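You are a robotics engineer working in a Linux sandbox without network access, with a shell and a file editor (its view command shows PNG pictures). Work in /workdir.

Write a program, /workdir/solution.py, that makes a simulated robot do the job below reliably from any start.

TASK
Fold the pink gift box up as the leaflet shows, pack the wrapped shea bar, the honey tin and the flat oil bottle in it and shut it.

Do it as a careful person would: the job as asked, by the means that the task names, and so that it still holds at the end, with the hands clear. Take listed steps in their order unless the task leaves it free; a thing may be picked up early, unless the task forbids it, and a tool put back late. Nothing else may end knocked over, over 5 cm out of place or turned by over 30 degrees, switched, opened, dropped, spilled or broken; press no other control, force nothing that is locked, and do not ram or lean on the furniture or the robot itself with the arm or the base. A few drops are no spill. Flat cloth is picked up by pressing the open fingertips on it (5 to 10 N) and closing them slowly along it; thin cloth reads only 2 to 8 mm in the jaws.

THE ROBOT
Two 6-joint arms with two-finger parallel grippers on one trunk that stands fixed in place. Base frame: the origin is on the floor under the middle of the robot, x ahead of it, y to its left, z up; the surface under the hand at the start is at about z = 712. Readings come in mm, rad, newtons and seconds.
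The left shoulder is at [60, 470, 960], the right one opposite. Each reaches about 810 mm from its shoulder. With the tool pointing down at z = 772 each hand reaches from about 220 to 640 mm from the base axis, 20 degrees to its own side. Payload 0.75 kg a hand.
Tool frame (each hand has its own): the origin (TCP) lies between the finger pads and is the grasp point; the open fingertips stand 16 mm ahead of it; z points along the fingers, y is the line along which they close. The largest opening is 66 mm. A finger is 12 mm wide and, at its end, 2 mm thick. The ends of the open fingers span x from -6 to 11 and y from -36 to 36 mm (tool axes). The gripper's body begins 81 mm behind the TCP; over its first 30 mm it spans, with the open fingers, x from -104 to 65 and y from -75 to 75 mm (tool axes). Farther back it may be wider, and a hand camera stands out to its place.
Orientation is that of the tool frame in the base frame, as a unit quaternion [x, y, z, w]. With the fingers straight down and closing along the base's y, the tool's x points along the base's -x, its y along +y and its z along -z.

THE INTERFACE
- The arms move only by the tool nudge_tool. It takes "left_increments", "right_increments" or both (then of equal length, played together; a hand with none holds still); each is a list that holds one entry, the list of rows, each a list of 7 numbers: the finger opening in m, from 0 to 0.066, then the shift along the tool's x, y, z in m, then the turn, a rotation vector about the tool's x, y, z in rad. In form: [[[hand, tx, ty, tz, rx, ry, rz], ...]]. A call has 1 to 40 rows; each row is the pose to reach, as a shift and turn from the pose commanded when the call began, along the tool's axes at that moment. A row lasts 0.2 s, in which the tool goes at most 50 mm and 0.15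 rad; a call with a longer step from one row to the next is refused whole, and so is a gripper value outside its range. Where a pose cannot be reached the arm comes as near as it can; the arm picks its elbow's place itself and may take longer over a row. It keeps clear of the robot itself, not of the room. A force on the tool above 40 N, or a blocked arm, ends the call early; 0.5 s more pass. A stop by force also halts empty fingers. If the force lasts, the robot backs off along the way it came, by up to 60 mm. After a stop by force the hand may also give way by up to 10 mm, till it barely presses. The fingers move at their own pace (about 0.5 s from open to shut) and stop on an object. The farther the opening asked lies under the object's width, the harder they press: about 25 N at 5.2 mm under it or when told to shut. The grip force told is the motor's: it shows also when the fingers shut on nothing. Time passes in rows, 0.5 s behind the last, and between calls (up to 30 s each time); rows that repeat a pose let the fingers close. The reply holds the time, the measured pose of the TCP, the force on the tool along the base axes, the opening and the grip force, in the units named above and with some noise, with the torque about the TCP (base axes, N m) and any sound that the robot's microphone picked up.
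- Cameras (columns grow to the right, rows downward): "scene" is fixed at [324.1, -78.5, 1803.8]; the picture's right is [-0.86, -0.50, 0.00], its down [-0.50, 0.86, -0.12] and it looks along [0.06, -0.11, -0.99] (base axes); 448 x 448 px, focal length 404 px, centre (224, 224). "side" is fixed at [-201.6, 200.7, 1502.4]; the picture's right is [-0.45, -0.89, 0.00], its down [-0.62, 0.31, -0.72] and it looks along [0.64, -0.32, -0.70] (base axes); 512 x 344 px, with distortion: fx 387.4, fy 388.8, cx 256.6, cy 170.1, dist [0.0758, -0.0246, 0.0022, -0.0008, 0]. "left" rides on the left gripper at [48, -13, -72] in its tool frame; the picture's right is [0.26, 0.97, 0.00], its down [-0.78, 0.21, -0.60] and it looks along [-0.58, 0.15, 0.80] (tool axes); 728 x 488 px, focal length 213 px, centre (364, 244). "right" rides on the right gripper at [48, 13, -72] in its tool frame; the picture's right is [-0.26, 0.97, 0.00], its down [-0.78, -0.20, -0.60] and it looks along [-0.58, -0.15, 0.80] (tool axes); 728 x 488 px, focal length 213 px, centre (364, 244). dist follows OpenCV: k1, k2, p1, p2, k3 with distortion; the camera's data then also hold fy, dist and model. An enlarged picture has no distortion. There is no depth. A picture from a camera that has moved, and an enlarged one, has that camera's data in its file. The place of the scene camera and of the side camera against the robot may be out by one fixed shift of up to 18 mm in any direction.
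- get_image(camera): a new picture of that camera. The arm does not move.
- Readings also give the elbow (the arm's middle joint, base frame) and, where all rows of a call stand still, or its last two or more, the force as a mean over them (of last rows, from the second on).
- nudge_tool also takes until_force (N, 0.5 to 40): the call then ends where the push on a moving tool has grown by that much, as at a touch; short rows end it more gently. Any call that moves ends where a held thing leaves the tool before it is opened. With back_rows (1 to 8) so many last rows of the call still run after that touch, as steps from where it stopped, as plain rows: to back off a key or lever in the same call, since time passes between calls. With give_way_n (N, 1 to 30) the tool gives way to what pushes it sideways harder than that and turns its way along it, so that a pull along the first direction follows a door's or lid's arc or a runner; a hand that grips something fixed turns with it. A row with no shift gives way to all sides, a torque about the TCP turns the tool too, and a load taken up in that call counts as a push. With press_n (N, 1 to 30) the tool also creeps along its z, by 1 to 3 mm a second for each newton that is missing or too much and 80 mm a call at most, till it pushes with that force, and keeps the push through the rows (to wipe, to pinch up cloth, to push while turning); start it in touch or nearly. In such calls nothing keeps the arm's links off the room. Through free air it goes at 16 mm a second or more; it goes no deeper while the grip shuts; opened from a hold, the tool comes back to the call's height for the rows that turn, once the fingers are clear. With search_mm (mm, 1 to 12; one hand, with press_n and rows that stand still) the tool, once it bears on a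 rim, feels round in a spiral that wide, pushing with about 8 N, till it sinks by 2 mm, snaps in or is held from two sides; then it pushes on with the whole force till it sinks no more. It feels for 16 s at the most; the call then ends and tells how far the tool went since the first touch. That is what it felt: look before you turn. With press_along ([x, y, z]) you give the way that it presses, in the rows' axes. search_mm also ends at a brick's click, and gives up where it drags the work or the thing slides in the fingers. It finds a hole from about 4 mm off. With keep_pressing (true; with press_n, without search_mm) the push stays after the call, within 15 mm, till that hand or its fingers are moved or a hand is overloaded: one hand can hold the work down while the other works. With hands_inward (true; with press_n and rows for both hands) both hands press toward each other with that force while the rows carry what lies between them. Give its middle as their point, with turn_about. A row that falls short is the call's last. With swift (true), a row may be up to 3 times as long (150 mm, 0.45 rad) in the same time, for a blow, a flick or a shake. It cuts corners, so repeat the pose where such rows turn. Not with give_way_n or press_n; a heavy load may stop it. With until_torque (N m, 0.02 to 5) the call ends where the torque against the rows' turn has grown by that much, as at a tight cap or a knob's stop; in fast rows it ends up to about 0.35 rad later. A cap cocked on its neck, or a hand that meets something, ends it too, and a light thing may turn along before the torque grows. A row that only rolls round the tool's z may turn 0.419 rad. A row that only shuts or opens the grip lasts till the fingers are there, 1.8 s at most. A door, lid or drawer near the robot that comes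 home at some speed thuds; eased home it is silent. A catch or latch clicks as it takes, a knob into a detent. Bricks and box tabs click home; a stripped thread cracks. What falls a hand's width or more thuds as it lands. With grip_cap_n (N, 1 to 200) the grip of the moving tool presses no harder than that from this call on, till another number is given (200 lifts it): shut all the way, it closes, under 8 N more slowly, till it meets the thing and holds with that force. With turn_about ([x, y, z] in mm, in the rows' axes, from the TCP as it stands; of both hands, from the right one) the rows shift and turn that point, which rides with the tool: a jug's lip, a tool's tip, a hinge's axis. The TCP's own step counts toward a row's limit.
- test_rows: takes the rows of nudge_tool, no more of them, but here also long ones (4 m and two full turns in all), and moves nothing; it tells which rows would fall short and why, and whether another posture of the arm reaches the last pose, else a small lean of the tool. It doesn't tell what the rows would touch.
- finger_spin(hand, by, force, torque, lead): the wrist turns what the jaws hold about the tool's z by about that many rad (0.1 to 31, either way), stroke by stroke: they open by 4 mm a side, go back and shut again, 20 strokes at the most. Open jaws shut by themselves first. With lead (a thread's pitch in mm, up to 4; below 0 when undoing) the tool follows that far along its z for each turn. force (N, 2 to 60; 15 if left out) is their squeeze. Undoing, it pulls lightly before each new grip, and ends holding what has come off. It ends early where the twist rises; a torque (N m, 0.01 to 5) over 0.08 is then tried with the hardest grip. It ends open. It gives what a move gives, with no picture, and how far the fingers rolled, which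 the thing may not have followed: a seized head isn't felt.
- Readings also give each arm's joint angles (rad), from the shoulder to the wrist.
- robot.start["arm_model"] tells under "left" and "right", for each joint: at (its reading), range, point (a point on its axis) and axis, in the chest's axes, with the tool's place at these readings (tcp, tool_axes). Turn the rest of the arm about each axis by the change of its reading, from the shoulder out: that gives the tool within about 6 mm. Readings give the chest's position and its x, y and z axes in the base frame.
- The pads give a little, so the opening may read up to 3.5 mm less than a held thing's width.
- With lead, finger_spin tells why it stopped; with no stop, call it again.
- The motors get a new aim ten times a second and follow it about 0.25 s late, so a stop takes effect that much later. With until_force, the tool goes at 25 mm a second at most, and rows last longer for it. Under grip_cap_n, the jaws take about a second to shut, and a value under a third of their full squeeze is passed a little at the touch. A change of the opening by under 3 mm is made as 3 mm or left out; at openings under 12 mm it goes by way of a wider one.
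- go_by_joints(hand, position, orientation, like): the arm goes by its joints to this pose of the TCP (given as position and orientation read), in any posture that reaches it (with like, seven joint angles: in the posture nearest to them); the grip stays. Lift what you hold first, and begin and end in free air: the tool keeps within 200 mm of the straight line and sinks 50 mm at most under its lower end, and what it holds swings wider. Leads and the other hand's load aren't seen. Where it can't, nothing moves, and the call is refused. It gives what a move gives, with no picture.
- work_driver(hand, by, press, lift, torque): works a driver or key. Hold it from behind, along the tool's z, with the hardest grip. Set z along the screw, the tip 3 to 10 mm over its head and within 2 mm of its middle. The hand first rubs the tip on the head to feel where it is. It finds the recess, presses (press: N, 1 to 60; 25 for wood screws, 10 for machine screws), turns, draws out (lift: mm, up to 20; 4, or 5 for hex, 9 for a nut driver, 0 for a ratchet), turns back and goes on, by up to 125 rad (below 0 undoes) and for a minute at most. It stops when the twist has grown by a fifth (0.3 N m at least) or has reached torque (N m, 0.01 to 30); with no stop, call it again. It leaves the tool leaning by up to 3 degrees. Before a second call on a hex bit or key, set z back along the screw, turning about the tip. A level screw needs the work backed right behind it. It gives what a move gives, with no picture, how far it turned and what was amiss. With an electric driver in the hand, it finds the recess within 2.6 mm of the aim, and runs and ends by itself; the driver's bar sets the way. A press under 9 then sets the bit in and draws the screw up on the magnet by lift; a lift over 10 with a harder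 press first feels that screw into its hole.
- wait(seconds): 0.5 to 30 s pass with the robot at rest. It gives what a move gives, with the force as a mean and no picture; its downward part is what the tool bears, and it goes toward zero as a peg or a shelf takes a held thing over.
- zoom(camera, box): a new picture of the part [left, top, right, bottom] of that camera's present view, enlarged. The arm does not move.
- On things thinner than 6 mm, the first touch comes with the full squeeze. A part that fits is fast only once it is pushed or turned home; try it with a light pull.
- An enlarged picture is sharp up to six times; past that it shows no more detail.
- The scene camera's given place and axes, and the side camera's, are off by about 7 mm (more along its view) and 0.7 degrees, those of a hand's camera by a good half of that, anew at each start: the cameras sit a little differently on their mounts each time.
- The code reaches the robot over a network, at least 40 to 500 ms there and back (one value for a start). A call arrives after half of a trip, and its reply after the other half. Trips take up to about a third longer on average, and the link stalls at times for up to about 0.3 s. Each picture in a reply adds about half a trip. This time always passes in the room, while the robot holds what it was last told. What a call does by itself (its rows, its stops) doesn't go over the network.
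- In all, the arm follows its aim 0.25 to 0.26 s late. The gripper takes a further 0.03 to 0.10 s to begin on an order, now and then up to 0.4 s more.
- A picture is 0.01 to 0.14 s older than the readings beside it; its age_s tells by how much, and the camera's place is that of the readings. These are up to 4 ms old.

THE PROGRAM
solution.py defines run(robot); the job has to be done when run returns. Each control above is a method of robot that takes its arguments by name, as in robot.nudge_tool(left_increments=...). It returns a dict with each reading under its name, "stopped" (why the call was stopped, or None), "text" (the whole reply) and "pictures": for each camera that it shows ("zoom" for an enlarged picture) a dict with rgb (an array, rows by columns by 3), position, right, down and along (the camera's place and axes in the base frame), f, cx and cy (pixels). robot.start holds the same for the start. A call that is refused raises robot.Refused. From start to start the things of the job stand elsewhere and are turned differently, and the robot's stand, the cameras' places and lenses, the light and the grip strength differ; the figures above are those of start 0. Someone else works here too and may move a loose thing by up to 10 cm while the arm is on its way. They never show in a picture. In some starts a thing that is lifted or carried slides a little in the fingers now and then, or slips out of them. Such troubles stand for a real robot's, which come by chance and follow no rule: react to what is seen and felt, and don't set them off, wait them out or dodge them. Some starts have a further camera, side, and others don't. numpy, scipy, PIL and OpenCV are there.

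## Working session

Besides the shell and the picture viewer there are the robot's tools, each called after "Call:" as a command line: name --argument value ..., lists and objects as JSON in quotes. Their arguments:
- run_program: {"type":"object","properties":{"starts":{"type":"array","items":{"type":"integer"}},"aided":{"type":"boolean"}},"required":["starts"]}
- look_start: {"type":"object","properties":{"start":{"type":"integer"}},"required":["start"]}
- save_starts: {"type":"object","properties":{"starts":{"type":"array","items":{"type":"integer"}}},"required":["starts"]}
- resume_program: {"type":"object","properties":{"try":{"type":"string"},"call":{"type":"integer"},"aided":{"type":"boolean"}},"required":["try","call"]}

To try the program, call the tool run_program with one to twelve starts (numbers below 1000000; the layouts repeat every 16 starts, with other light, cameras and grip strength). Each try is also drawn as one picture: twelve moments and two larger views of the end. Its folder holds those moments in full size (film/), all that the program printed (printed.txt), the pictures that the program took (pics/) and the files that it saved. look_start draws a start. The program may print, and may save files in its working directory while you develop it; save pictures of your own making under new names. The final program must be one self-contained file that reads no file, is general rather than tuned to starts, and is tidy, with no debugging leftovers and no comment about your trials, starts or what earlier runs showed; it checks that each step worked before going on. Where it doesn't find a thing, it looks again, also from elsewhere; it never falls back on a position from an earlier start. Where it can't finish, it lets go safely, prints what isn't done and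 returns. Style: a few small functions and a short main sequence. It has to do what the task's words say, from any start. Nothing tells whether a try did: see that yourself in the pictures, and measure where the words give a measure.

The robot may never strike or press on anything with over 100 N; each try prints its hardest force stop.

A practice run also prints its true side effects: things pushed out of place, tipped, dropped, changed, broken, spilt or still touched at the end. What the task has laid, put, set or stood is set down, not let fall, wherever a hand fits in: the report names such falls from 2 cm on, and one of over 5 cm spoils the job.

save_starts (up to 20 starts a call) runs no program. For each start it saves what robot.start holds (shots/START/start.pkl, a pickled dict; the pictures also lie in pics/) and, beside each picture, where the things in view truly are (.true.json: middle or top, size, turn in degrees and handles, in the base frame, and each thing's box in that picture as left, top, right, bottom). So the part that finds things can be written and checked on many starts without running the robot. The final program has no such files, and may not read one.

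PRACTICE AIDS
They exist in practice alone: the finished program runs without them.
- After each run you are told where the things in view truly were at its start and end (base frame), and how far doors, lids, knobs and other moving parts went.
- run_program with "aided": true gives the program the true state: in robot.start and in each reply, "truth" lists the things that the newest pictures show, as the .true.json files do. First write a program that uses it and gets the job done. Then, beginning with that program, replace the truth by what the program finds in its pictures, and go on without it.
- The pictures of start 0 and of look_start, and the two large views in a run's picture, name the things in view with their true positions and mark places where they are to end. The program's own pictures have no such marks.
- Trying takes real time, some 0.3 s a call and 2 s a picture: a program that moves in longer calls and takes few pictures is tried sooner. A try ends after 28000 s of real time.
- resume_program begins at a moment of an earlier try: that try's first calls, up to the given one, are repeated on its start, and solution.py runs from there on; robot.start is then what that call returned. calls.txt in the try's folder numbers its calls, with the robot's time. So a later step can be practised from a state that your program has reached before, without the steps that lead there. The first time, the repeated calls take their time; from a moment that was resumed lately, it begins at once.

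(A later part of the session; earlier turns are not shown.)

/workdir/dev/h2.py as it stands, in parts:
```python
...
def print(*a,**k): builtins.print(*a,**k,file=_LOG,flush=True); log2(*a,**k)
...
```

Call:
run_program --starts '[100,101,102,103,104,105,106,107,108,109]'

```text
start 100: the program ran to its end; ended at 2366 s after 933 calls; force stops 0; side effects: none; picture: runs/088_start100/film.png
truly, at the start (base frame, mm): pink gift box middle [397.0, -73.0, 713.0], turned -144.0 degrees; wrapped shea bar middle [581.0, 112.0, 722.0], turned -85.0 degrees; pink gift box inside top [398.0, -74.0, 715.0], turned -144.0 degrees; honey tin middle [249.0, 153.0, 722.0], turned -113.0 degrees; flat oil bottle middle [379.0, 171.0, 721.0], turned 109.0 degrees; pink gift box right side middle [308.0, -139.0, 713.0], turned to 0.0 degrees (shut 90.0, open 0.0); pink gift box front wall middle [340.0, 4.0, 713.0], turned to -0.0 degrees (shut 90.0, open 0.0); pink gift box right front ear middle [250.0, -60.0, 713.0], turned to -0.0 degrees (shut 90.0, open 0.0); pink gift box wall top middle [324.0, 26.0, 713.0], turned to -0.0 degrees (shut 90.0, open 0.0); pink gift box back wall middle [454.0, -150.0, 713.0], turned to -0.0 degrees (shut 90.0, open 0.0); pink gift box right back ear middle [364.0, -215.0, 713.0], turned to 0.0 degrees (shut 90.0, open 0.0); pink gift box inner wall middle [308.0, 48.0, 713.0], turned to 0.0 degrees (shut 90.0, open 0.0); pink gift box left side middle [486.0, -7.0, 713.0], turned to 0.0 degrees (shut 90.0, open 0.0); pink gift box left front ear middle [428.0, 71.0, 713.0], turned to -0.0 degrees (shut 90.0, open 0.0); pink gift box left back ear middle [542.0, -84.0, 713.0], turned to 0.0 degrees (shut 90.0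, open 0.0); blue dish middle [346.0, 320.0, 719.0], turned 0.0 degrees
truly, at the end (base frame, mm): pink gift box middle [375.0, -9.0, 713.0], turned -180.0 degrees; wrapped shea bar middle [335.0, -41.0, 725.0], turned -89.0 degrees; pink gift box inside top [375.0, -10.0, 715.0], turned -180.0 degrees; honey tin middle [372.0, 20.0, 725.0], turned -20.0 degrees; flat oil bottle middle [417.0, -36.0, 724.0], turned 1.0 degrees; beeswax candle middle [246.0, 435.0, 732.0], turned 0.0 degrees; red candle cup middle [246.0, 515.0, 727.0], turned 0.0 degrees; white bowl middle [406.0, 450.0, 744.0], turned 0.0 degrees; blue dish middle [346.0, 320.0, 719.0], turned 0.0 degrees; copper spoon middle [246.0, 658.0, 720.0], turned 90.0 degrees; warmer base middle [396.0, 640.0, 722.0], turned -90.0 degrees; leaflet middle [573.0, -557.0, 845.0], turned -165.0 degrees; pink gift box right back ear middle [315.0, -78.0, 738.0], turned to 89.6 degrees (shut 90.0, open 0.0); pink gift box back wall middle [375.0, -80.0, 738.0], turned to 89.8 degrees (shut 90.0, open 0.0); pink gift box wall top middle [374.0, 60.0, 762.0], turned to 84.6 degrees (shut 90.0, open 0.0); pink gift box right front ear middle [317.0, 59.0, 738.0], turned to 89.6 degrees (shut 90.0, open 0.0)
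truly, parts that move: pink gift box right side turns from 90 (shut) to 0 (open) degrees: 0 at the start, 0 to 144.1 on the way, 89.2 at the end; pink gift box front wall turns from 90 (shut) to 0 (open) degrees: -0 at the start, -0.4 to 90.6 on the way, 89.4 at the end; pink gift box right front ear turns from 90 (shut) to 0 (open) degrees: -0 at the start, -22 to 134.7 on the way, 89.6 at the end; pink gift box wall top turns from 90 (shut) to 0 (open) degrees: -0 at the start, -0.3 to 87.9 on the way, 84.6 at the end; pink gift box back wall turns from 90 (shut) to 0 (open) degrees: -0 at the start, -1.3 to 90.5 on the way, 89.8 at the end; pink gift box right back ear turns from 90 (shut) to 0 (open) degrees: 0 at the start, -22 to 134.6 on the way, 89.6 at the end; pink gift box inner wall turns from 90 (shut) to 0 (open) degrees: 0 at the start, 0 to 131.7 on the way, 94.5 at the end; pink gift box left side turns from 90 (shut) to 0 (open) degrees: 0 at the start, 0 to 147.5 on the way, 89.2 at the end
The box is folded, packed and shut.

start 101: the program ran to its end; ended at 2223 s after 919 calls; force stops 0; side effects: none; picture: runs/088_start101/film.png
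truly, at the start (base frame, mm): pink gift box middle [469.0, -172.0, 713.0], turned -174.0 degrees; wrapped shea bar middle [427.0, 109.0, 722.0], turned 54.0 degrees; pink gift box inside top [469.0, -173.0, 715.0], turned -174.0 degrees; honey tin middle [339.0, 54.0, 722.0], turned -173.0 degrees; flat oil bottle middle [513.0, 140.0, 721.0], turned 146.0 degrees; pink gift box right side middle [359.0, -183.0, 713.0], turned to 0.0 degrees (shut 90.0, open 0.0); blue dish middle [346.0, 270.0, 719.0], turned 0.0 degrees; pink gift box right back ear middle [369.0, -278.0, 713.0], turned to 0.0 degrees (shut 90.0, open 0.0); pink gift box right front ear middle [349.0, -87.0, 713.0], turned to -0.0 degrees (shut 90.0, open 0.0); pink gift box back wall middle [479.0, -267.0, 713.0], turned to -0.0 degrees (shut 90.0, open 0.0); pink gift box front wall middle [459.0, -77.0, 713.0], turned to -0.0 degrees (shut 90.0, open 0.0); pink gift box wall top middle [456.0, -49.0, 713.0], turned to -0.0 degrees (shut 90.0, open 0.0); pink gift box inner wall middle [453.0, -23.0, 713.0], turned to 0.0 degrees (shut 90.0, open 0.0); pink gift box right lid wing middle [389.0, -371.0, 713.0], turned to 0.0 degrees (shut 90.0, open 0.0); white bowl middle [406.0, 400.0, 744.0], turned 0.0 degrees; pink gift box lid middle [489.0, -357.0, 713.0], turned to -0.0 degrees (shut 90.0, open 0.0)
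truly, at the end (base frame, mm): pink gift box middle [382.0, -13.0, 713.0], turned 180.0 degrees; wrapped shea bar middle [340.0, -36.0, 725.0], turned 90.0 degrees; pink gift box inside top [382.0, -15.0, 715.0], turned 180.0 degrees; honey tin middle [380.0, 19.0, 725.0], turned -167.0 degrees; flat oil bottle middle [425.0, -39.0, 724.0], turned 179.0 degrees; beeswax candle middle [246.0, 385.0, 732.0], turned 0.0 degrees; red candle cup middle [246.0, 465.0, 727.0], turned 0.0 degrees; white bowl middle [406.0, 400.0, 744.0], turned 0.0 degrees; blue dish middle [346.0, 270.0, 719.0], turned 0.0 degrees; copper spoon middle [246.0, 608.0, 720.0], turned 90.0 degrees; warmer base middle [396.0, 590.0, 722.0], turned -90.0 degrees; leaflet middle [547.0, -614.0, 845.0], turned -171.0 degrees; pink gift box right back ear middle [322.0, -81.0, 738.0], turned to 89.4 degrees (shut 90.0, open 0.0); pink gift box back wall middle [382.0, -86.0, 738.0], turned to 87.2 degrees (shut 90.0, open 0.0); pink gift box wall top middle [382.0, 56.0, 762.0], turned to 87.1 degrees (shut 90.0, open 0.0); pink gift box right front ear middle [325.0, 56.0, 738.0], turned to 89.6 degrees (shut 90.0, open 0.0)
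truly, parts that move: pink gift box right side turns from 90 (shut) to 0 (open) degrees: 0 at the start, 0 to 145.1 on the way, 89.2 at the end; pink gift box right back ear turns from 90 (shut) to 0 (open) degrees: 0 at the start, -24.4 to 134.1 on the way, 89.4 at the end; pink gift box right front ear turns from 90 (shut) to 0 (open) degrees: -0 at the start, -24.4 to 134.7 on the way, 89.6 at the end; pink gift box back wall turns from 90 (shut) to 0 (open) degrees: -0 at the start, -3.5 to 90.6 on the way, 87.2 at the end; pink gift box front wall turns from 90 (shut) to 0 (open) degrees: -0 at the start, -1.3 to 90.6 on the way, 89.4 at the end; pink gift box wall top turns from 90 (shut) to 0 (open) degrees: -0 at the start, -0.3 to 90.1 on the way, 87.1 at the end; pink gift box inner wall turns from 90 (shut) to 0 (open) degrees: 0 at the start, 0 to 133 on the way, 92 at the end; pink gift box right lid wing turns from 90 (shut) to 0 (open) degrees: 0 at the start, 0 to 161.6 on the way, 88.8 at the end
Trouble packing the gifts: the honey tin is no longer where it was
The box is folded, packed and shut.

start 102: the program ran to its end; ended at 2086 s after 885 calls; force stops 0; side effects: none; picture: runs/088_start102/film.png
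truly, at the start (base frame, mm): pink gift box middle [352.0, -36.0, 713.0], turned 141.0 degrees; wrapped shea bar middle [418.0, 197.0, 722.0], turned -70.0 degrees; pink gift box inside top [351.0, -37.0, 715.0], turned 141.0 degrees; honey tin middle [323.0, 207.0, 722.0], turned 21.0 degrees; flat oil bottle middle [604.0, 98.0, 721.0], turned 26.0 degrees; blue dish middle [396.0, 320.0, 719.0], turned 0.0 degrees; pink gift box right front ear middle [327.0, 109.0, 713.0], turned to -0.0 degrees (shut 90.0, open 0.0); pink gift box back wall middle [292.0, -111.0, 713.0], turned to -0.0 degrees (shut 90.0, open 0.0); pink gift box inner wall middle [446.0, 81.0, 713.0], turned to -0.0 degrees (shut 90.0, open 0.0); pink gift box left back ear middle [379.0, -179.0, 713.0], turned to 0.0 degrees (shut 90.0, open 0.0); pink gift box wall top middle [429.0, 60.0, 713.0], turned to -0.0 degrees (shut 90.0, open 0.0); pink gift box left side middle [439.0, -105.0, 713.0], turned to -0.0 degrees (shut 90.0, open 0.0); pink gift box lid middle [236.0, -181.0, 713.0], turned to -0.0 degrees (shut 90.0, open 0.0); pink gift box front wall middle [412.0, 39.0, 713.0], turned to -0.0 degrees (shut 90.0, open 0.0); pink gift box left lid wing middle [312.0, -246.0, 713.0], turned to 0.0 degrees (shut 90.0, open 0.0); pink gift box right back ear middle [207.0, -41.0, 713.0], turned to 0.0 degrees (shut 90.0, open 0.0)
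truly, at the end (base frame, mm): pink gift box middle [372.0, -12.0, 713.0], turned 177.0 degrees; wrapped shea bar middle [330.0, -39.0, 725.0], turned 88.0 degrees; pink gift box inside top [372.0, -14.0, 715.0], turned 177.0 degrees; honey tin middle [369.0, 16.0, 725.0], turned 68.0 degrees; flat oil bottle middle [410.0, -40.0, 724.0], turned -3.0 degrees; beeswax candle middle [296.0, 435.0, 732.0], turned 0.0 degrees; red candle cup middle [296.0, 515.0, 727.0], turned 0.0 degrees; blue dish middle [396.0, 320.0, 719.0], turned 0.0 degrees; white bowl middle [456.0, 450.0, 744.0], turned 0.0 degrees; leaflet middle [527.0, -548.0, 845.0], turned -164.0 degrees; warmer base middle [446.0, 640.0, 722.0], turned -90.0 degrees; pink gift box right back ear middle [309.0, -77.0, 738.0], turned to 89.4 degrees (shut 90.0, open 0.0); pink gift box back wall middle [368.0, -85.0, 738.0], turned to 87.1 degrees (shut 90.0, open 0.0); pink gift box right front ear middle [319.0, 59.0, 738.0], turned to 89.6 degrees (shut 90.0, open 0.0); pink gift box wall top middle [376.0, 56.0, 762.0], turned to 85.8 degrees (shut 90.0, open 0.0)
truly, parts that move: pink gift box right front ear turns from 90 (shut) to 0 (open) degrees: -0 at the start, -18 to 134.8 on the way, 89.6 at the end; pink gift box back wall turns from 90 (shut) to 0 (open) degrees: -0 at the start, -1 to 90.5 on the way, 87.1 at the end; pink gift box inner wall turns from 90 (shut) to 0 (open) degrees: -0 at the start, -0 to 128.5 on the way, 93.3 at the end; pink gift box left back ear turns from 90 (shut) to 0 (open) degrees: 0 at the start, -16.3 to 134.8 on the way, 89.4 at the end; pink gift box wall top turns from 90 (shut) to 0 (open) degrees: -0 at the start, -0.3 to 88.9 on the way, 85.8 at the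 end; pink gift box left side turns from 90 (shut) to 0 (open) degrees: -0 at the start, -0 to 143.6 on the way, 89.1 at the end; pink gift box lid turns from 90 (shut) to 0 (open) degrees: -0 at the start, -0.4 to 89.6 on the way, 89.6 at the end; pink gift box front wall turns from 90 (shut) to 0 (open) degrees: -0 at the start, -0.7 to 90.5 on the way, 89.4 at the end
The box is folded, packed and shut.

start 103: the program ran to its end; ended at 2217 s after 878 calls; force stops 0; side effects: none; picture: runs/088_start103/film.png
truly, at the start (base frame, mm): pink gift box middle [376.0, -154.0, 713.0], turned 150.0 degrees; wrapped shea bar middle [459.0, 73.0, 722.0], turned -83.0 degrees; pink gift box inside top [376.0, -156.0, 715.0], turned 150.0 degrees; honey tin middle [310.0, 98.0, 722.0], turned -124.0 degrees; flat oil bottle middle [548.0, 136.0, 721.0], turned 79.0 degrees; pink gift box right front ear middle [330.0, -15.0, 713.0], turned to -0.0 degrees (shut 90.0, open 0.0); blue dish middle [346.0, 220.0, 719.0], turned 0.0 degrees; pink gift box back wall middle [328.0, -237.0, 713.0], turned to -0.0 degrees (shut 90.0, open 0.0); pink gift box inner wall middle [452.0, -25.0, 713.0], turned to 0.0 degrees (shut 90.0, open 0.0); pink gift box left side middle [472.0, -210.0, 713.0], turned to 0.0 degrees (shut 90.0, open 0.0); pink gift box wall top middle [438.0, -48.0, 713.0], turned to -0.0 degrees (shut 90.0, open 0.0); pink gift box left back ear middle [424.0, -292.0, 713.0], turned to 0.0 degrees (shut 90.0, open 0.0); pink gift box right side middle [281.0, -99.0, 713.0], turned to 0.0 degrees (shut 90.0, open 0.0); pink gift box front wall middle [425.0, -72.0, 713.0], turned to -0.0 degrees (shut 90.0, open 0.0); pink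 gift box right back ear middle [233.0, -181.0, 713.0], turned to 0.0 degrees (shut 90.0, open 0.0); pink gift box lid middle [283.0, -315.0, 713.0], turned to -0.0 degrees (shut 90.0, open 0.0)
truly, at the end (base frame, mm): pink gift box middle [375.0, -19.0, 713.0], turned 177.0 degrees; wrapped shea bar middle [330.0, -44.0, 725.0], turned -92.0 degrees; pink gift box inside top [375.0, -21.0, 715.0], turned 177.0 degrees; honey tin middle [372.0, 6.0, 725.0], turned -64.0 degrees; flat oil bottle middle [415.0, -47.0, 724.0], turned -3.0 degrees; beeswax candle middle [246.0, 335.0, 732.0], turned 0.0 degrees; red candle cup middle [246.0, 415.0, 727.0], turned 0.0 degrees; white bowl middle [406.0, 350.0, 744.0], turned 0.0 degrees; copper spoon middle [246.0, 558.0, 720.0], turned 90.0 degrees; warmer base middle [396.0, 540.0, 722.0], turned -90.0 degrees; blue dish middle [346.0, 220.0, 719.0], turned 0.0 degrees; leaflet middle [422.0, -653.0, 845.0], turned -169.0 degrees; pink gift box right back ear middle [312.0, -84.0, 738.0], turned to 89.4 degrees (shut 90.0, open 0.0); pink gift box back wall middle [372.0, -92.0, 738.0], turned to 87.4 degrees (shut 90.0, open 0.0); pink gift box wall top middle [379.0, 49.0, 762.0], turned to 86.3 degrees (shut 90.0, open 0.0); pink gift box right front ear middle [321.0, 52.0, 738.0], turned to 89.6 degrees (shut 90.0, open 0.0)
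truly, parts that move: pink gift box right front ear turns from 90 (shut) to 0 (open) degrees: -0 at the start, -24 to 134.7 on the way, 89.6 at the end; pink gift box back wall turns from 90 (shut) to 0 (open) degrees: -0 at the start, -0.8 to 90.6 on the way, 87.4 at the end; pink gift box inner wall turns from 90 (shut) to 0 (open) degrees: 0 at the start, 0 to 127.9 on the way, 92.8 at the end; pink gift box left side turns from 90 (shut) to 0 (open) degrees: 0 at the start, 0 to 141.3 on the way, 89.3 at the end; pink gift box wall top turns from 90 (shut) to 0 (open) degrees: -0 at the start, -0.3 to 89.4 on the way, 86.3 at the end; pink gift box left back ear turns from 90 (shut) to 0 (open) degrees: 0 at the start, -14 to 134.9 on the way, 89.4 at the end; pink gift box right side turns from 90 (shut) to 0 (open) degrees: 0 at the start, 0 to 144.8 on the way, 89.3 at the end; pink gift box front wall turns from 90 (shut) to 0 (open) degrees: -0 at the start, -0.2 to 90.5 on the way, 89.4 at the end
The box is folded, packed and shut.

start 104: the program ran to its end; ended at 2179 s after 871 calls; force stops 0; side effects: none; picture: runs/088_start104/film.png
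truly, at the start (base frame, mm): pink gift box middle [322.0, -179.0, 713.0], turned -87.0 degrees; wrapped shea bar middle [472.0, 17.0, 722.0], turned 130.0 degrees; pink gift box inside top [324.0, -179.0, 715.0], turned -87.0 degrees; honey tin middle [606.0, 204.0, 722.0], turned 92.0 degrees; flat oil bottle middle [327.0, 31.0, 721.0], turned 132.0 degrees; pink gift box left back ear middle [412.0, -64.0, 713.0], turned to 0.0 degrees (shut 90.0, open 0.0); blue dish middle [346.0, 270.0, 719.0], turned 0.0 degrees; pink gift box left side middle [317.0, -69.0, 713.0], turned to 0.0 degrees (shut 90.0, open 0.0); pink gift box left lid wing middle [506.0, -70.0, 713.0], turned to 0.0 degrees (shut 90.0, open 0.0); pink gift box back wall middle [418.0, -175.0, 713.0], turned to -0.0 degrees (shut 90.0, open 0.0); pink gift box right side middle [327.0, -290.0, 713.0], turned to 0.0 degrees (shut 90.0, open 0.0); pink gift box right back ear middle [422.0, -285.0, 713.0], turned to 0.0 degrees (shut 90.0, open 0.0); pink gift box left front ear middle [219.0, -73.0, 713.0], turned to -0.0 degrees (shut 90.0, open 0.0); pink gift box front wall middle [226.0, -184.0, 713.0], turned to -0.0 degrees (shut 90.0, open 0.0); pink gift box lid middle [508.0, -170.0, 713.0], turned to 0.0 degrees (shut 90.0, open 0.0); pink gift box right front ear middle [230.0, -294.0, 713.0], turned to -0.0 degrees (shut 90.0, open 0.0)
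truly, at the end (base frame, mm): pink gift box middle [376.0, -9.0, 713.0], turned 179.0 degrees; wrapped shea bar middle [335.0, -36.0, 725.0], turned 89.0 degrees; pink gift box inside top [376.0, -10.0, 715.0], turned 179.0 degrees; honey tin middle [373.0, 23.0, 725.0], turned 2.0 degrees; flat oil bottle middle [417.0, -32.0, 724.0], turned -180.0 degrees; beeswax candle middle [246.0, 385.0, 732.0], turned 0.0 degrees; red candle cup middle [246.0, 465.0, 727.0], turned 0.0 degrees; white bowl middle [406.0, 400.0, 744.0], turned 0.0 degrees; blue dish middle [346.0, 270.0, 719.0], turned 0.0 degrees; leaflet middle [506.0, -528.0, 845.0], turned -161.0 degrees; copper spoon middle [246.0, 608.0, 720.0], turned 90.0 degrees; warmer base middle [396.0, 590.0, 722.0], turned -90.0 degrees; pink gift box right back ear middle [315.0, -76.0, 738.0], turned to 89.4 degrees (shut 90.0, open 0.0); pink gift box back wall middle [375.0, -81.0, 738.0], turned to 87.2 degrees (shut 90.0, open 0.0); pink gift box wall top middle [377.0, 60.0, 762.0], turned to 87.3 degrees (shut 90.0, open 0.0); pink gift box right front ear middle [319.0, 61.0, 738.0], turned to 89.6 degrees (shut 90.0, open 0.0)
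truly, parts that move: pink gift box left back ear turns from 90 (shut) to 0 (open) degrees: 0 at the start, -13.2 to 135.7 on the way, 89.4 at the end; pink gift box left side turns from 90 (shut) to 0 (open) degrees: 0 at the start, 0 to 140.9 on the way, 89.1 at the end; pink gift box left lid wing turns from 90 (shut) to 0 (open) degrees: 0 at the start, 0 to 160.5 on the way, 88.9 at the end; pink gift box back wall turns from 90 (shut) to 0 (open) degrees: -0 at the start, -3.4 to 90.5 on the way, 87.2 at the end; pink gift box right side turns from 90 (shut) to 0 (open) degrees: 0 at the start, 0 to 145.8 on the way, 89.1 at the end; pink gift box right back ear turns from 90 (shut) to 0 (open) degrees: 0 at the start, -26.5 to 134.1 on the way, 89.4 at the end; pink gift box left front ear turns from 90 (shut) to 0 (open) degrees: -0 at the start, -13.3 to 155.3 on the way, 89.6 at the end; pink gift box front wall turns from 90 (shut) to 0 (open) degrees: -0 at the start, -0.3 to 90.5 on the way, 89.4 at the end
The box is folded, packed and shut.

start 105: the program ran to its end; ended at 2462 s after 875 calls; force stops 0; side effects: none; picture: runs/088_start105/film.png
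truly, at the start (base frame, mm): pink gift box middle [328.0, -71.0, 713.0], turned 154.0 degrees; wrapped shea bar middle [330.0, 143.0, 722.0], turned -8.0 degrees; pink gift box inside top [327.0, -72.0, 715.0], turned 154.0 degrees; honey tin middle [547.0, -70.0, 722.0], turned -81.0 degrees; flat oil bottle middle [590.0, 99.0, 721.0], turned -30.0 degrees; pink gift box back wall middle [286.0, -157.0, 713.0], turned to -0.0 degrees (shut 90.0, open 0.0); pink gift box left back ear middle [386.0, -205.0, 713.0], turned to 0.0 degrees (shut 90.0, open 0.0); pink gift box left side middle [428.0, -119.0, 713.0], turned to 0.0 degrees (shut 90.0, open 0.0); pink gift box right front ear middle [271.0, 65.0, 713.0], turned to -0.0 degrees (shut 90.0, open 0.0); blue dish middle [346.0, 220.0, 719.0], turned 0.0 degrees; pink gift box inner wall middle [393.0, 64.0, 713.0], turned to 0.0 degrees (shut 90.0, open 0.0); pink gift box lid middle [247.0, -239.0, 713.0], turned to 0.0 degrees (shut 90.0, open 0.0); pink gift box wall top middle [382.0, 40.0, 713.0], turned to -0.0 degrees (shut 90.0, open 0.0); pink gift box left lid wing middle [336.0, -285.0, 713.0], turned to 0.0 degrees (shut 90.0, open 0.0); pink gift box front wall middle [370.0, 15.0, 713.0], turned to -0.0 degrees (shut 90.0, open 0.0); pink gift box right side middle [228.0, -23.0, 713.0], turned to 0.0 degrees (shut 90.0, open 0.0)
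truly, at the end (base frame, mm): pink gift box middle [373.0, -10.0, 713.0], turned 179.0 degrees; wrapped shea bar middle [331.0, -37.0, 725.0], turned 90.0 degrees; pink gift box inside top [373.0, -12.0, 715.0], turned 179.0 degrees; honey tin middle [371.0, 14.0, 725.0], turned -33.0 degrees; flat oil bottle middle [417.0, -39.0, 724.0], turned -1.0 degrees; beeswax candle middle [246.0, 335.0, 732.0], turned 0.0 degrees; red candle cup middle [246.0, 415.0, 727.0], turned 0.0 degrees; white bowl middle [406.0, 350.0, 744.0], turned 0.0 degrees; copper spoon middle [246.0, 558.0, 720.0], turned 90.0 degrees; warmer base middle [396.0, 540.0, 722.0], turned -90.0 degrees; blue dish middle [346.0, 220.0, 719.0], turned 0.0 degrees; pink gift box right back ear middle [313.0, -78.0, 738.0], turned to 89.4 degrees (shut 90.0, open 0.0); pink gift box back wall middle [373.0, -83.0, 738.0], turned to 87.2 degrees (shut 90.0, open 0.0); pink gift box wall top middle [374.0, 58.0, 762.0], turned to 84.8 degrees (shut 90.0, open 0.0); pink gift box right front ear middle [317.0, 59.0, 738.0], turned to 89.6 degrees (shut 90.0, open 0.0); leaflet middle [563.0, -649.0, 845.0], turned -166.0 degrees
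truly, parts that move: pink gift box back wall turns from 90 (shut) to 0 (open) degrees: -0 at the start, -0.4 to 90.6 on the way, 87.2 at the end; pink gift box left back ear turns from 90 (shut) to 0 (open) degrees: 0 at the start, -16.6 to 134.8 on the way, 89.4 at the end; pink gift box left side turns from 90 (shut) to 0 (open) degrees: 0 at the start, 0 to 143.8 on the way, 89.2 at the end; pink gift box right front ear turns from 90 (shut) to 0 (open) degrees: -0 at the start, -27.2 to 134.4 on the way, 89.6 at the end; pink gift box inner wall turns from 90 (shut) to 0 (open) degrees: 0 at the start, 0 to 128.9 on the way, 94.3 at the end; pink gift box lid turns from 90 (shut) to 0 (open) degrees: 0 at the start, -0.8 to 91 on the way, 91 at the end; pink gift box wall top turns from 90 (shut) to 0 (open) degrees: -0 at the start, -0.3 to 88.1 on the way, 84.8 at the end; pink gift box left lid wing turns from 90 (shut) to 0 (open) degrees: 0 at the start, 0 to 164.8 on the way, 92.9 at the end
The box is folded, packed and shut.

start 106: the program ran to its end; ended at 2152 s after 897 calls; force stops 0; side effects: none; picture: runs/088_start106/film.png
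truly, at the start (base frame, mm): pink gift box middle [428.0, -141.0, 713.0], turned -144.0 degrees; wrapped shea bar middle [380.0, 120.0, 722.0], turned -75.0 degrees; pink gift box inside top [429.0, -142.0, 715.0], turned -144.0 degrees; honey tin middle [233.0, 59.0, 722.0], turned 44.0 degrees; flat oil bottle middle [577.0, 61.0, 721.0], turned 98.0 degrees; blue dish middle [346.0, 220.0, 719.0], turned 0.0 degrees; pink gift box left front ear middle [461.0, 3.0, 713.0], turned to -0.0 degrees (shut 90.0, open 0.0); pink gift box inner wall middle [340.0, -19.0, 713.0], turned to 0.0 degrees (shut 90.0, open 0.0); pink gift box wall top middle [356.0, -41.0, 713.0], turned to -0.0 degrees (shut 90.0, open 0.0); pink gift box front wall middle [372.0, -63.0, 713.0], turned to -0.0 degrees (shut 90.0, open 0.0); white bowl middle [406.0, 350.0, 744.0], turned 0.0 degrees; pink gift box right front ear middle [282.0, -127.0, 713.0], turned to -0.0 degrees (shut 90.0, open 0.0); pink gift box right side middle [339.0, -206.0, 713.0], turned to 0.0 degrees (shut 90.0, open 0.0); pink gift box left side middle [518.0, -76.0, 713.0], turned to 0.0 degrees (shut 90.0, open 0.0); beeswax candle middle [246.0, 335.0, 732.0], turned 0.0 degrees; pink gift box right back ear middle [395.0, -283.0, 713.0], turned to 0.0 degrees (shut 90.0, open 0.0)
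truly, at the end (base frame, mm): pink gift box middle [374.0, -9.0, 713.0], turned 178.0 degrees; wrapped shea bar middle [331.0, -35.0, 725.0], turned 90.0 degrees; pink gift box inside top [374.0, -11.0, 715.0], turned 178.0 degrees; honey tin middle [372.0, 18.0, 725.0], turned 115.0 degrees; flat oil bottle middle [416.0, -29.0, 724.0], turned -2.0 degrees; beeswax candle middle [246.0, 335.0, 732.0], turned 0.0 degrees; red candle cup middle [246.0, 415.0, 727.0], turned 0.0 degrees; white bowl middle [406.0, 350.0, 744.0], turned 0.0 degrees; copper spoon middle [246.0, 558.0, 720.0], turned 90.0 degrees; warmer base middle [396.0, 540.0, 722.0], turned -90.0 degrees; blue dish middle [346.0, 220.0, 719.0], turned 0.0 degrees; leaflet middle [532.0, -649.0, 845.0], turned -158.0 degrees; pink gift box right back ear middle [312.0, -76.0, 738.0], turned to 89.4 degrees (shut 90.0, open 0.0); pink gift box back wall middle [372.0, -82.0, 738.0], turned to 87.2 degrees (shut 90.0, open 0.0); pink gift box wall top middle [376.0, 59.0, 762.0], turned to 87.3 degrees (shut 90.0, open 0.0)
truly, parts that move: pink gift box left front ear turns from 90 (shut) to 0 (open) degrees: -0 at the start, -15.9 to 154.2 on the way, 89.6 at the end; pink gift box inner wall turns from 90 (shut) to 0 (open) degrees: 0 at the start, 0 to 128 on the way, 91.9 at the end; pink gift box wall top turns from 90 (shut) to 0 (open) degrees: -0 at the start, -0.2 to 90.2 on the way, 87.3 at the end; pink gift box front wall turns from 90 (shut) to 0 (open) degrees: -0 at the start, -0.9 to 90.5 on the way, 89.4 at the end; pink gift box right front ear turns from 90 (shut) to 0 (open) degrees: -0 at the start, -23.5 to 134.4 on the way, 89.6 at the end; pink gift box right side turns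 from 90 (shut) to 0 (open) degrees: 0 at the start, 0 to 144.7 on the way, 89.1 at the end; pink gift box left side turns from 90 (shut) to 0 (open) degrees: 0 at the start, 0 to 141.9 on the way, 89.1 at the end; pink gift box right back ear turns from 90 (shut) to 0 (open) degrees: 0 at the start, -23.4 to 135.1 on the way, 89.4 at the end
The box is folded, packed and shut.

start 107: the program ran to its end; ended at 2125 s after 905 calls; force stops 0; side effects: none; picture: runs/088_start107/film.png
truly, at the start (base frame, mm): pink gift box middle [337.0, -211.0, 713.0], turned -33.0 degrees; wrapped shea bar middle [250.0, 22.0, 722.0], turned 174.0 degrees; pink gift box inside top [338.0, -210.0, 715.0], turned -33.0 degrees; honey tin middle [364.0, 112.0, 722.0], turned 56.0 degrees; flat oil bottle middle [506.0, 66.0, 721.0], turned 43.0 degrees; blue dish middle [346.0, 220.0, 719.0], turned 0.0 degrees; pink gift box left lid wing middle [356.0, 2.0, 713.0], turned to 0.0 degrees (shut 90.0, open 0.0); white bowl middle [406.0, 350.0, 744.0], turned 0.0 degrees; pink gift box lid flap middle [485.0, 18.0, 713.0], turned to 0.0 degrees (shut 90.0, open 0.0); pink gift box front wall middle [285.0, -291.0, 713.0], turned to -0.0 degrees (shut 90.0, open 0.0); pink gift box right side middle [430.0, -271.0, 713.0], turned to 0.0 degrees (shut 90.0, open 0.0); beeswax candle middle [246.0, 335.0, 732.0], turned 0.0 degrees; pink gift box wall top middle [270.0, -314.0, 713.0], turned to -0.0 degrees (shut 90.0, open 0.0); pink gift box lid middle [438.0, -55.0, 713.0], turned to 0.0 degrees (shut 90.0, open 0.0); pink gift box right front ear middle [377.0, -353.0, 713.0], turned to -0.0 degrees (shut 90.0, open 0.0); pink gift box back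 wall middle [389.0, -131.0, 713.0], turned to -0.0 degrees (shut 90.0, open 0.0)
truly, at the end (base frame, mm): pink gift box middle [390.0, -10.0, 713.0], turned 178.0 degrees; wrapped shea bar middle [349.0, -36.0, 725.0], turned -90.0 degrees; pink gift box inside top [390.0, -11.0, 715.0], turned 178.0 degrees; honey tin middle [390.0, 17.0, 725.0], turned 172.0 degrees; flat oil bottle middle [432.0, -36.0, 724.0], turned -3.0 degrees; beeswax candle middle [246.0, 335.0, 732.0], turned 0.0 degrees; red candle cup middle [246.0, 415.0, 727.0], turned 0.0 degrees; white bowl middle [406.0, 350.0, 744.0], turned 0.0 degrees; copper spoon middle [246.0, 558.0, 720.0], turned 90.0 degrees; warmer base middle [396.0, 540.0, 722.0], turned -90.0 degrees; blue dish middle [346.0, 220.0, 719.0], turned 0.0 degrees; leaflet middle [528.0, -619.0, 845.0], turned 180.0 degrees; pink gift box right back ear middle [328.0, -76.0, 738.0], turned to 89.5 degrees (shut 90.0, open 0.0); pink gift box back wall middle [388.0, -82.0, 738.0], turned to 89.2 degrees (shut 90.0, open 0.0); pink gift box right front ear middle [334.0, 61.0, 738.0], turned to 89.6 degrees (shut 90.0, open 0.0); pink gift box wall top middle [392.0, 59.0, 762.0], turned to 84.1 degrees (shut 90.0, open 0.0)
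truly, parts that move: pink gift box left lid wing turns from 90 (shut) to 0 (open) degrees: 0 at the start, 0 to 162.9 on the way, 90.3 at the end; pink gift box lid flap turns from 90 (shut) to 0 (open) degrees: 0 at the start, 0 to 139.3 on the way, 88.8 at the end; pink gift box front wall turns from 90 (shut) to 0 (open) degrees: -0 at the start, -0.3 to 90.5 on the way, 89.4 at the end; pink gift box right side turns from 90 (shut) to 0 (open) degrees: 0 at the start, 0 to 145.6 on the way, 89.2 at the end; pink gift box wall top turns from 90 (shut) to 0 (open) degrees: -0 at the start, -0.3 to 87.1 on the way, 84.1 at the end; pink gift box lid turns from 90 (shut) to 0 (open) degrees: 0 at the start, -0.4 to 91.3 on the way, 91.3 at the end; pink gift box right front ear turns from 90 (shut) to 0 (open) degrees: -0 at the start, -26 to 134.9 on the way, 89.6 at the end; pink gift box back wall turns from 90 (shut) to 0 (open) degrees: -0 at the start, -1.1 to 90.6 on the way, 89.2 at the end
The box is folded, packed and shut.

start 108: the program ran to its end; ended at 2102 s after 912 calls; force stops 0; side effects: none; picture: runs/088_start108/film.png
truly, at the start (base frame, mm): pink gift box middle [285.0, -49.0, 713.0], turned 142.0 degrees; wrapped shea bar middle [629.0, 103.0, 722.0], turned 57.0 degrees; pink gift box inside top [284.0, -51.0, 715.0], turned 142.0 degrees; honey tin middle [326.0, 203.0, 722.0], turned -168.0 degrees; flat oil bottle middle [518.0, 197.0, 721.0], turned -112.0 degrees; blue dish middle [346.0, 320.0, 719.0], turned 0.0 degrees; pink gift box inner wall middle [379.0, 68.0, 713.0], turned to -0.0 degrees (shut 90.0, open 0.0); pink gift box right front ear middle [259.0, 96.0, 713.0], turned to -0.0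 degrees (shut 90.0, open 0.0); pink gift box wall top middle [362.0, 47.0, 713.0], turned to -0.0 degrees (shut 90.0, open 0.0); pink gift box front wall middle [345.0, 26.0, 713.0], turned to -0.0 degrees (shut 90.0, open 0.0); pink gift box back wall middle [226.0, -124.0, 713.0], turned to -0.0 degrees (shut 90.0, open 0.0); pink gift box left side middle [372.0, -118.0, 713.0], turned to -0.0 degrees (shut 90.0, open 0.0); white bowl middle [406.0, 450.0, 744.0], turned 0.0 degrees; pink gift box left back ear middle [313.0, -193.0, 713.0], turned to 0.0 degrees (shut 90.0, open 0.0); pink gift box right side middle [199.0, 19.0, 713.0], turned to 0.0 degrees (shut 90.0, open 0.0); beeswax candle middle [246.0, 435.0, 732.0], turned 0.0 degrees
truly, at the end (base frame, mm): pink gift box middle [386.0, -15.0, 713.0], turned 177.0 degrees; wrapped shea bar middle [342.0, -41.0, 725.0], turned 89.0 degrees; pink gift box inside top [386.0, -17.0, 715.0], turned 177.0 degrees; honey tin middle [383.0, 14.0, 725.0], turned -118.0 degrees; flat oil bottle middle [426.0, -42.0, 724.0], turned 177.0 degrees; beeswax candle middle [246.0, 435.0, 732.0], turned 0.0 degrees; red candle cup middle [246.0, 515.0, 727.0], turned 0.0 degrees; white bowl middle [406.0, 450.0, 744.0], turned 0.0 degrees; blue dish middle [346.0, 320.0, 719.0], turned 0.0 degrees; leaflet middle [560.0, -543.0, 845.0], turned -164.0 degrees; warmer base middle [396.0, 640.0, 722.0], turned -90.0 degrees; copper spoon middle [246.0, 658.0, 720.0], turned 90.0 degrees; pink gift box right back ear middle [323.0, -81.0, 738.0], turned to 89.6 degrees (shut 90.0, open 0.0); pink gift box back wall middle [382.0, -87.0, 738.0], turned to 89.8 degrees (shut 90.0, open 0.0); pink gift box right front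 ear middle [332.0, 56.0, 738.0], turned to 89.6 degrees (shut 90.0, open 0.0); pink gift box wall top middle [389.0, 53.0, 762.0], turned to 86.3 degrees (shut 90.0, open 0.0)
truly, parts that move: pink gift box inner wall turns from 90 (shut) to 0 (open) degrees: -0 at the start, -0 to 138.4 on the way, 92.8 at the end; pink gift box right front ear turns from 90 (shut) to 0 (open) degrees: -0 at the start, -27.9 to 135.1 on the way, 89.6 at the end; pink gift box wall top turns from 90 (shut) to 0 (open) degrees: -0 at the start, -0.3 to 89.4 on the way, 86.3 at the end; pink gift box front wall turns from 90 (shut) to 0 (open) degrees: -0 at the start, -0.4 to 90.7 on the way, 89.4 at the end; pink gift box back wall turns from 90 (shut) to 0 (open) degrees: -0 at the start, -0.6 to 90.5 on the way, 89.8 at the end; pink gift box left side turns from 90 (shut) to 0 (open) degrees: -0 at the start, -0 to 142.7 on the way, 89.2 at the end; pink gift box left back ear turns from 90 (shut) to 0 (open) degrees: 0 at the start, -18.1 to 135.2 on the way, 89.6 at the end; pink gift box right side turns from 90 (shut) to 0 (open) degrees: 0 at the start, 0 to 146.3 on the way, 89.2 at the end
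The box is folded, packed and shut.

start 109: the program ran to its end; ended at 2204 s after 915 calls; force stops 0; side effects: none; picture: runs/088_start109/film.png
truly, at the start (base frame, mm): pink gift box middle [337.0, -132.0, 713.0], turned -147.0 degrees; wrapped shea bar middle [593.0, 91.0, 722.0], turned -87.0 degrees; pink gift box inside top [338.0, -134.0, 715.0], turned -147.0 degrees; honey tin middle [468.0, 29.0, 722.0], turned 45.0 degrees; flat oil bottle middle [499.0, 124.0, 721.0], turned 51.0 degrees; pink gift box left front ear middle [377.0, 9.0, 713.0], turned to -0.0 degrees (shut 90.0, open 0.0); pink gift box front wall middle [285.0, -52.0, 713.0], turned to -0.0 degrees (shut 90.0, open 0.0); pink gift box back wall middle [389.0, -213.0, 713.0], turned to -0.0 degrees (shut 90.0, open 0.0); pink gift box right side middle [244.0, -192.0, 713.0], turned to 0.0 degrees (shut 90.0, open 0.0); pink gift box inner wall middle [256.0, -6.0, 713.0], turned to 0.0 degrees (shut 90.0, open 0.0); pink gift box left side middle [430.0, -72.0, 713.0], turned to 0.0 degrees (shut 90.0, open 0.0); pink gift box wall top middle [270.0, -29.0, 713.0], turned to -0.0 degrees (shut 90.0, open 0.0); blue dish middle [396.0, 270.0, 719.0], turned 0.0 degrees; pink gift box right front ear middle [191.0, -110.0, 713.0], turned to -0.0 degrees (shut 90.0, open 0.0); pink gift box right back ear middle [295.0, -272.0, 713.0], turned to 0.0 degrees (shut 90.0, open 0.0); pink gift box left back ear middle [481.0, -153.0, 713.0], turned to 0.0 degrees (shut 90.0, open 0.0)
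truly, at the end (base frame, mm): pink gift box middle [383.0, -8.0, 713.0], turned 179.0 degrees; wrapped shea bar middle [343.0, -39.0, 725.0], turned -92.0 degrees; pink gift box inside top [383.0, -10.0, 715.0], turned 179.0 degrees; honey tin middle [378.0, 17.0, 725.0], turned 35.0 degrees; flat oil bottle middle [423.0, -35.0, 724.0], turned 180.0 degrees; beeswax candle middle [296.0, 385.0, 732.0], turned 0.0 degrees; red candle cup middle [296.0, 465.0, 727.0], turned 0.0 degrees; white bowl middle [456.0, 400.0, 744.0], turned 0.0 degrees; blue dish middle [396.0, 270.0, 719.0], turned 0.0 degrees; copper spoon middle [296.0, 608.0, 720.0], turned 90.0 degrees; leaflet middle [523.0, -592.0, 845.0], turned -163.0 degrees; warmer base middle [446.0, 590.0, 722.0], turned -90.0 degrees; pink gift box right back ear middle [321.0, -76.0, 738.0], turned to 89.4 degrees (shut 90.0, open 0.0); pink gift box back wall middle [381.0, -81.0, 738.0], turned to 87.2 degrees (shut 90.0, open 0.0); pink gift box wall top middle [384.0, 60.0, 762.0], turned to 87.4 degrees (shut 90.0, open 0.0); pink gift box right front ear middle [326.0, 61.0, 738.0], turned to 89.6 degrees (shut 90.0, open 0.0)
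truly, parts that move: pink gift box left front ear turns from 90 (shut) to 0 (open) degrees: -0 at the start, -22.2 to 134.7 on the way, 89.6 at the end; pink gift box front wall turns from 90 (shut) to 0 (open) degrees: -0 at the start, -0.2 to 90.6 on the way, 89.4 at the end; pink gift box back wall turns from 90 (shut) to 0 (open) degrees: -0 at the start, -1.4 to 90.5 on the way, 87.2 at the end; pink gift box right side turns from 90 (shut) to 0 (open) degrees: 0 at the start, 0 to 145.1 on the way, 89.1 at the end; pink gift box inner wall turns from 90 (shut) to 0 (open) degrees: 0 at the start, 0 to 125.8 on the way, 91.8 at the end; pink gift box left side turns from 90 (shut) to 0 (open) degrees: 0 at the start, 0 to 144.2 on the way, 89.1 at the end; pink gift box wall top turns from 90 (shut) to 0 (open) degrees: -0 at the start, -0.3 to 90.5 on the way, 87.4 at the end; pink gift box right front ear turns from 90 (shut) to 0 (open) degrees: -0 at the start, -24.8 to 134.8 on the way, 89.6 at the end
The box is folded, packed and shut.
```

```bash
cd /workdir && cp solution.py dev/solution_088.py && ls runs/088_start100 runs/088_start100/film && cat dev/mont.py && python3 -c "
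from PIL import Image
print(Image.open('runs/088_start100/film.png').size)"
```

```text
runs/088_start100:
calls.txt
film
film.png
pics
printed.txt
solution.py

runs/088_start100/film:
00_0s.png
01_59s.png
02_116s.png
03_202s.png
04_335s.png
05_527s.png
06_851s.png
07_1059s.png
08_1309s.png
09_1619s.png
10_2000s.png
11_2366s.png
import sys,glob
from PIL import Image, ImageDraw
# usage: mont.py cols width files...
cols=int(sys.argv[1]); w=int(sys.argv[2]); fs=sys.argv[3:]
ims=[Image.open(f).convert('RGB') for f in fs]
ims=[i.resize((w,int(i.height*w/i.width)),Image.LANCZOS) for i in ims]
rows=[ims[i:i+cols] for i in range(0,len(ims),cols)]
W=Image.new('RGB',(w*cols,sum(max(i.height for i in r) for r in rows))); y=0;k=0
for r in rows:
    for j,i in enumerate(r):
        ImageDraw.Draw(i).text((3,3),fs[k].split('/')[-1][:-4],fill=(255,255,0)); k+=1
        W.paste(i,(j*w,y))
    y+=max(i.height for i in r)
W.save('/tmp/m.png')
(1280, 1000)
```

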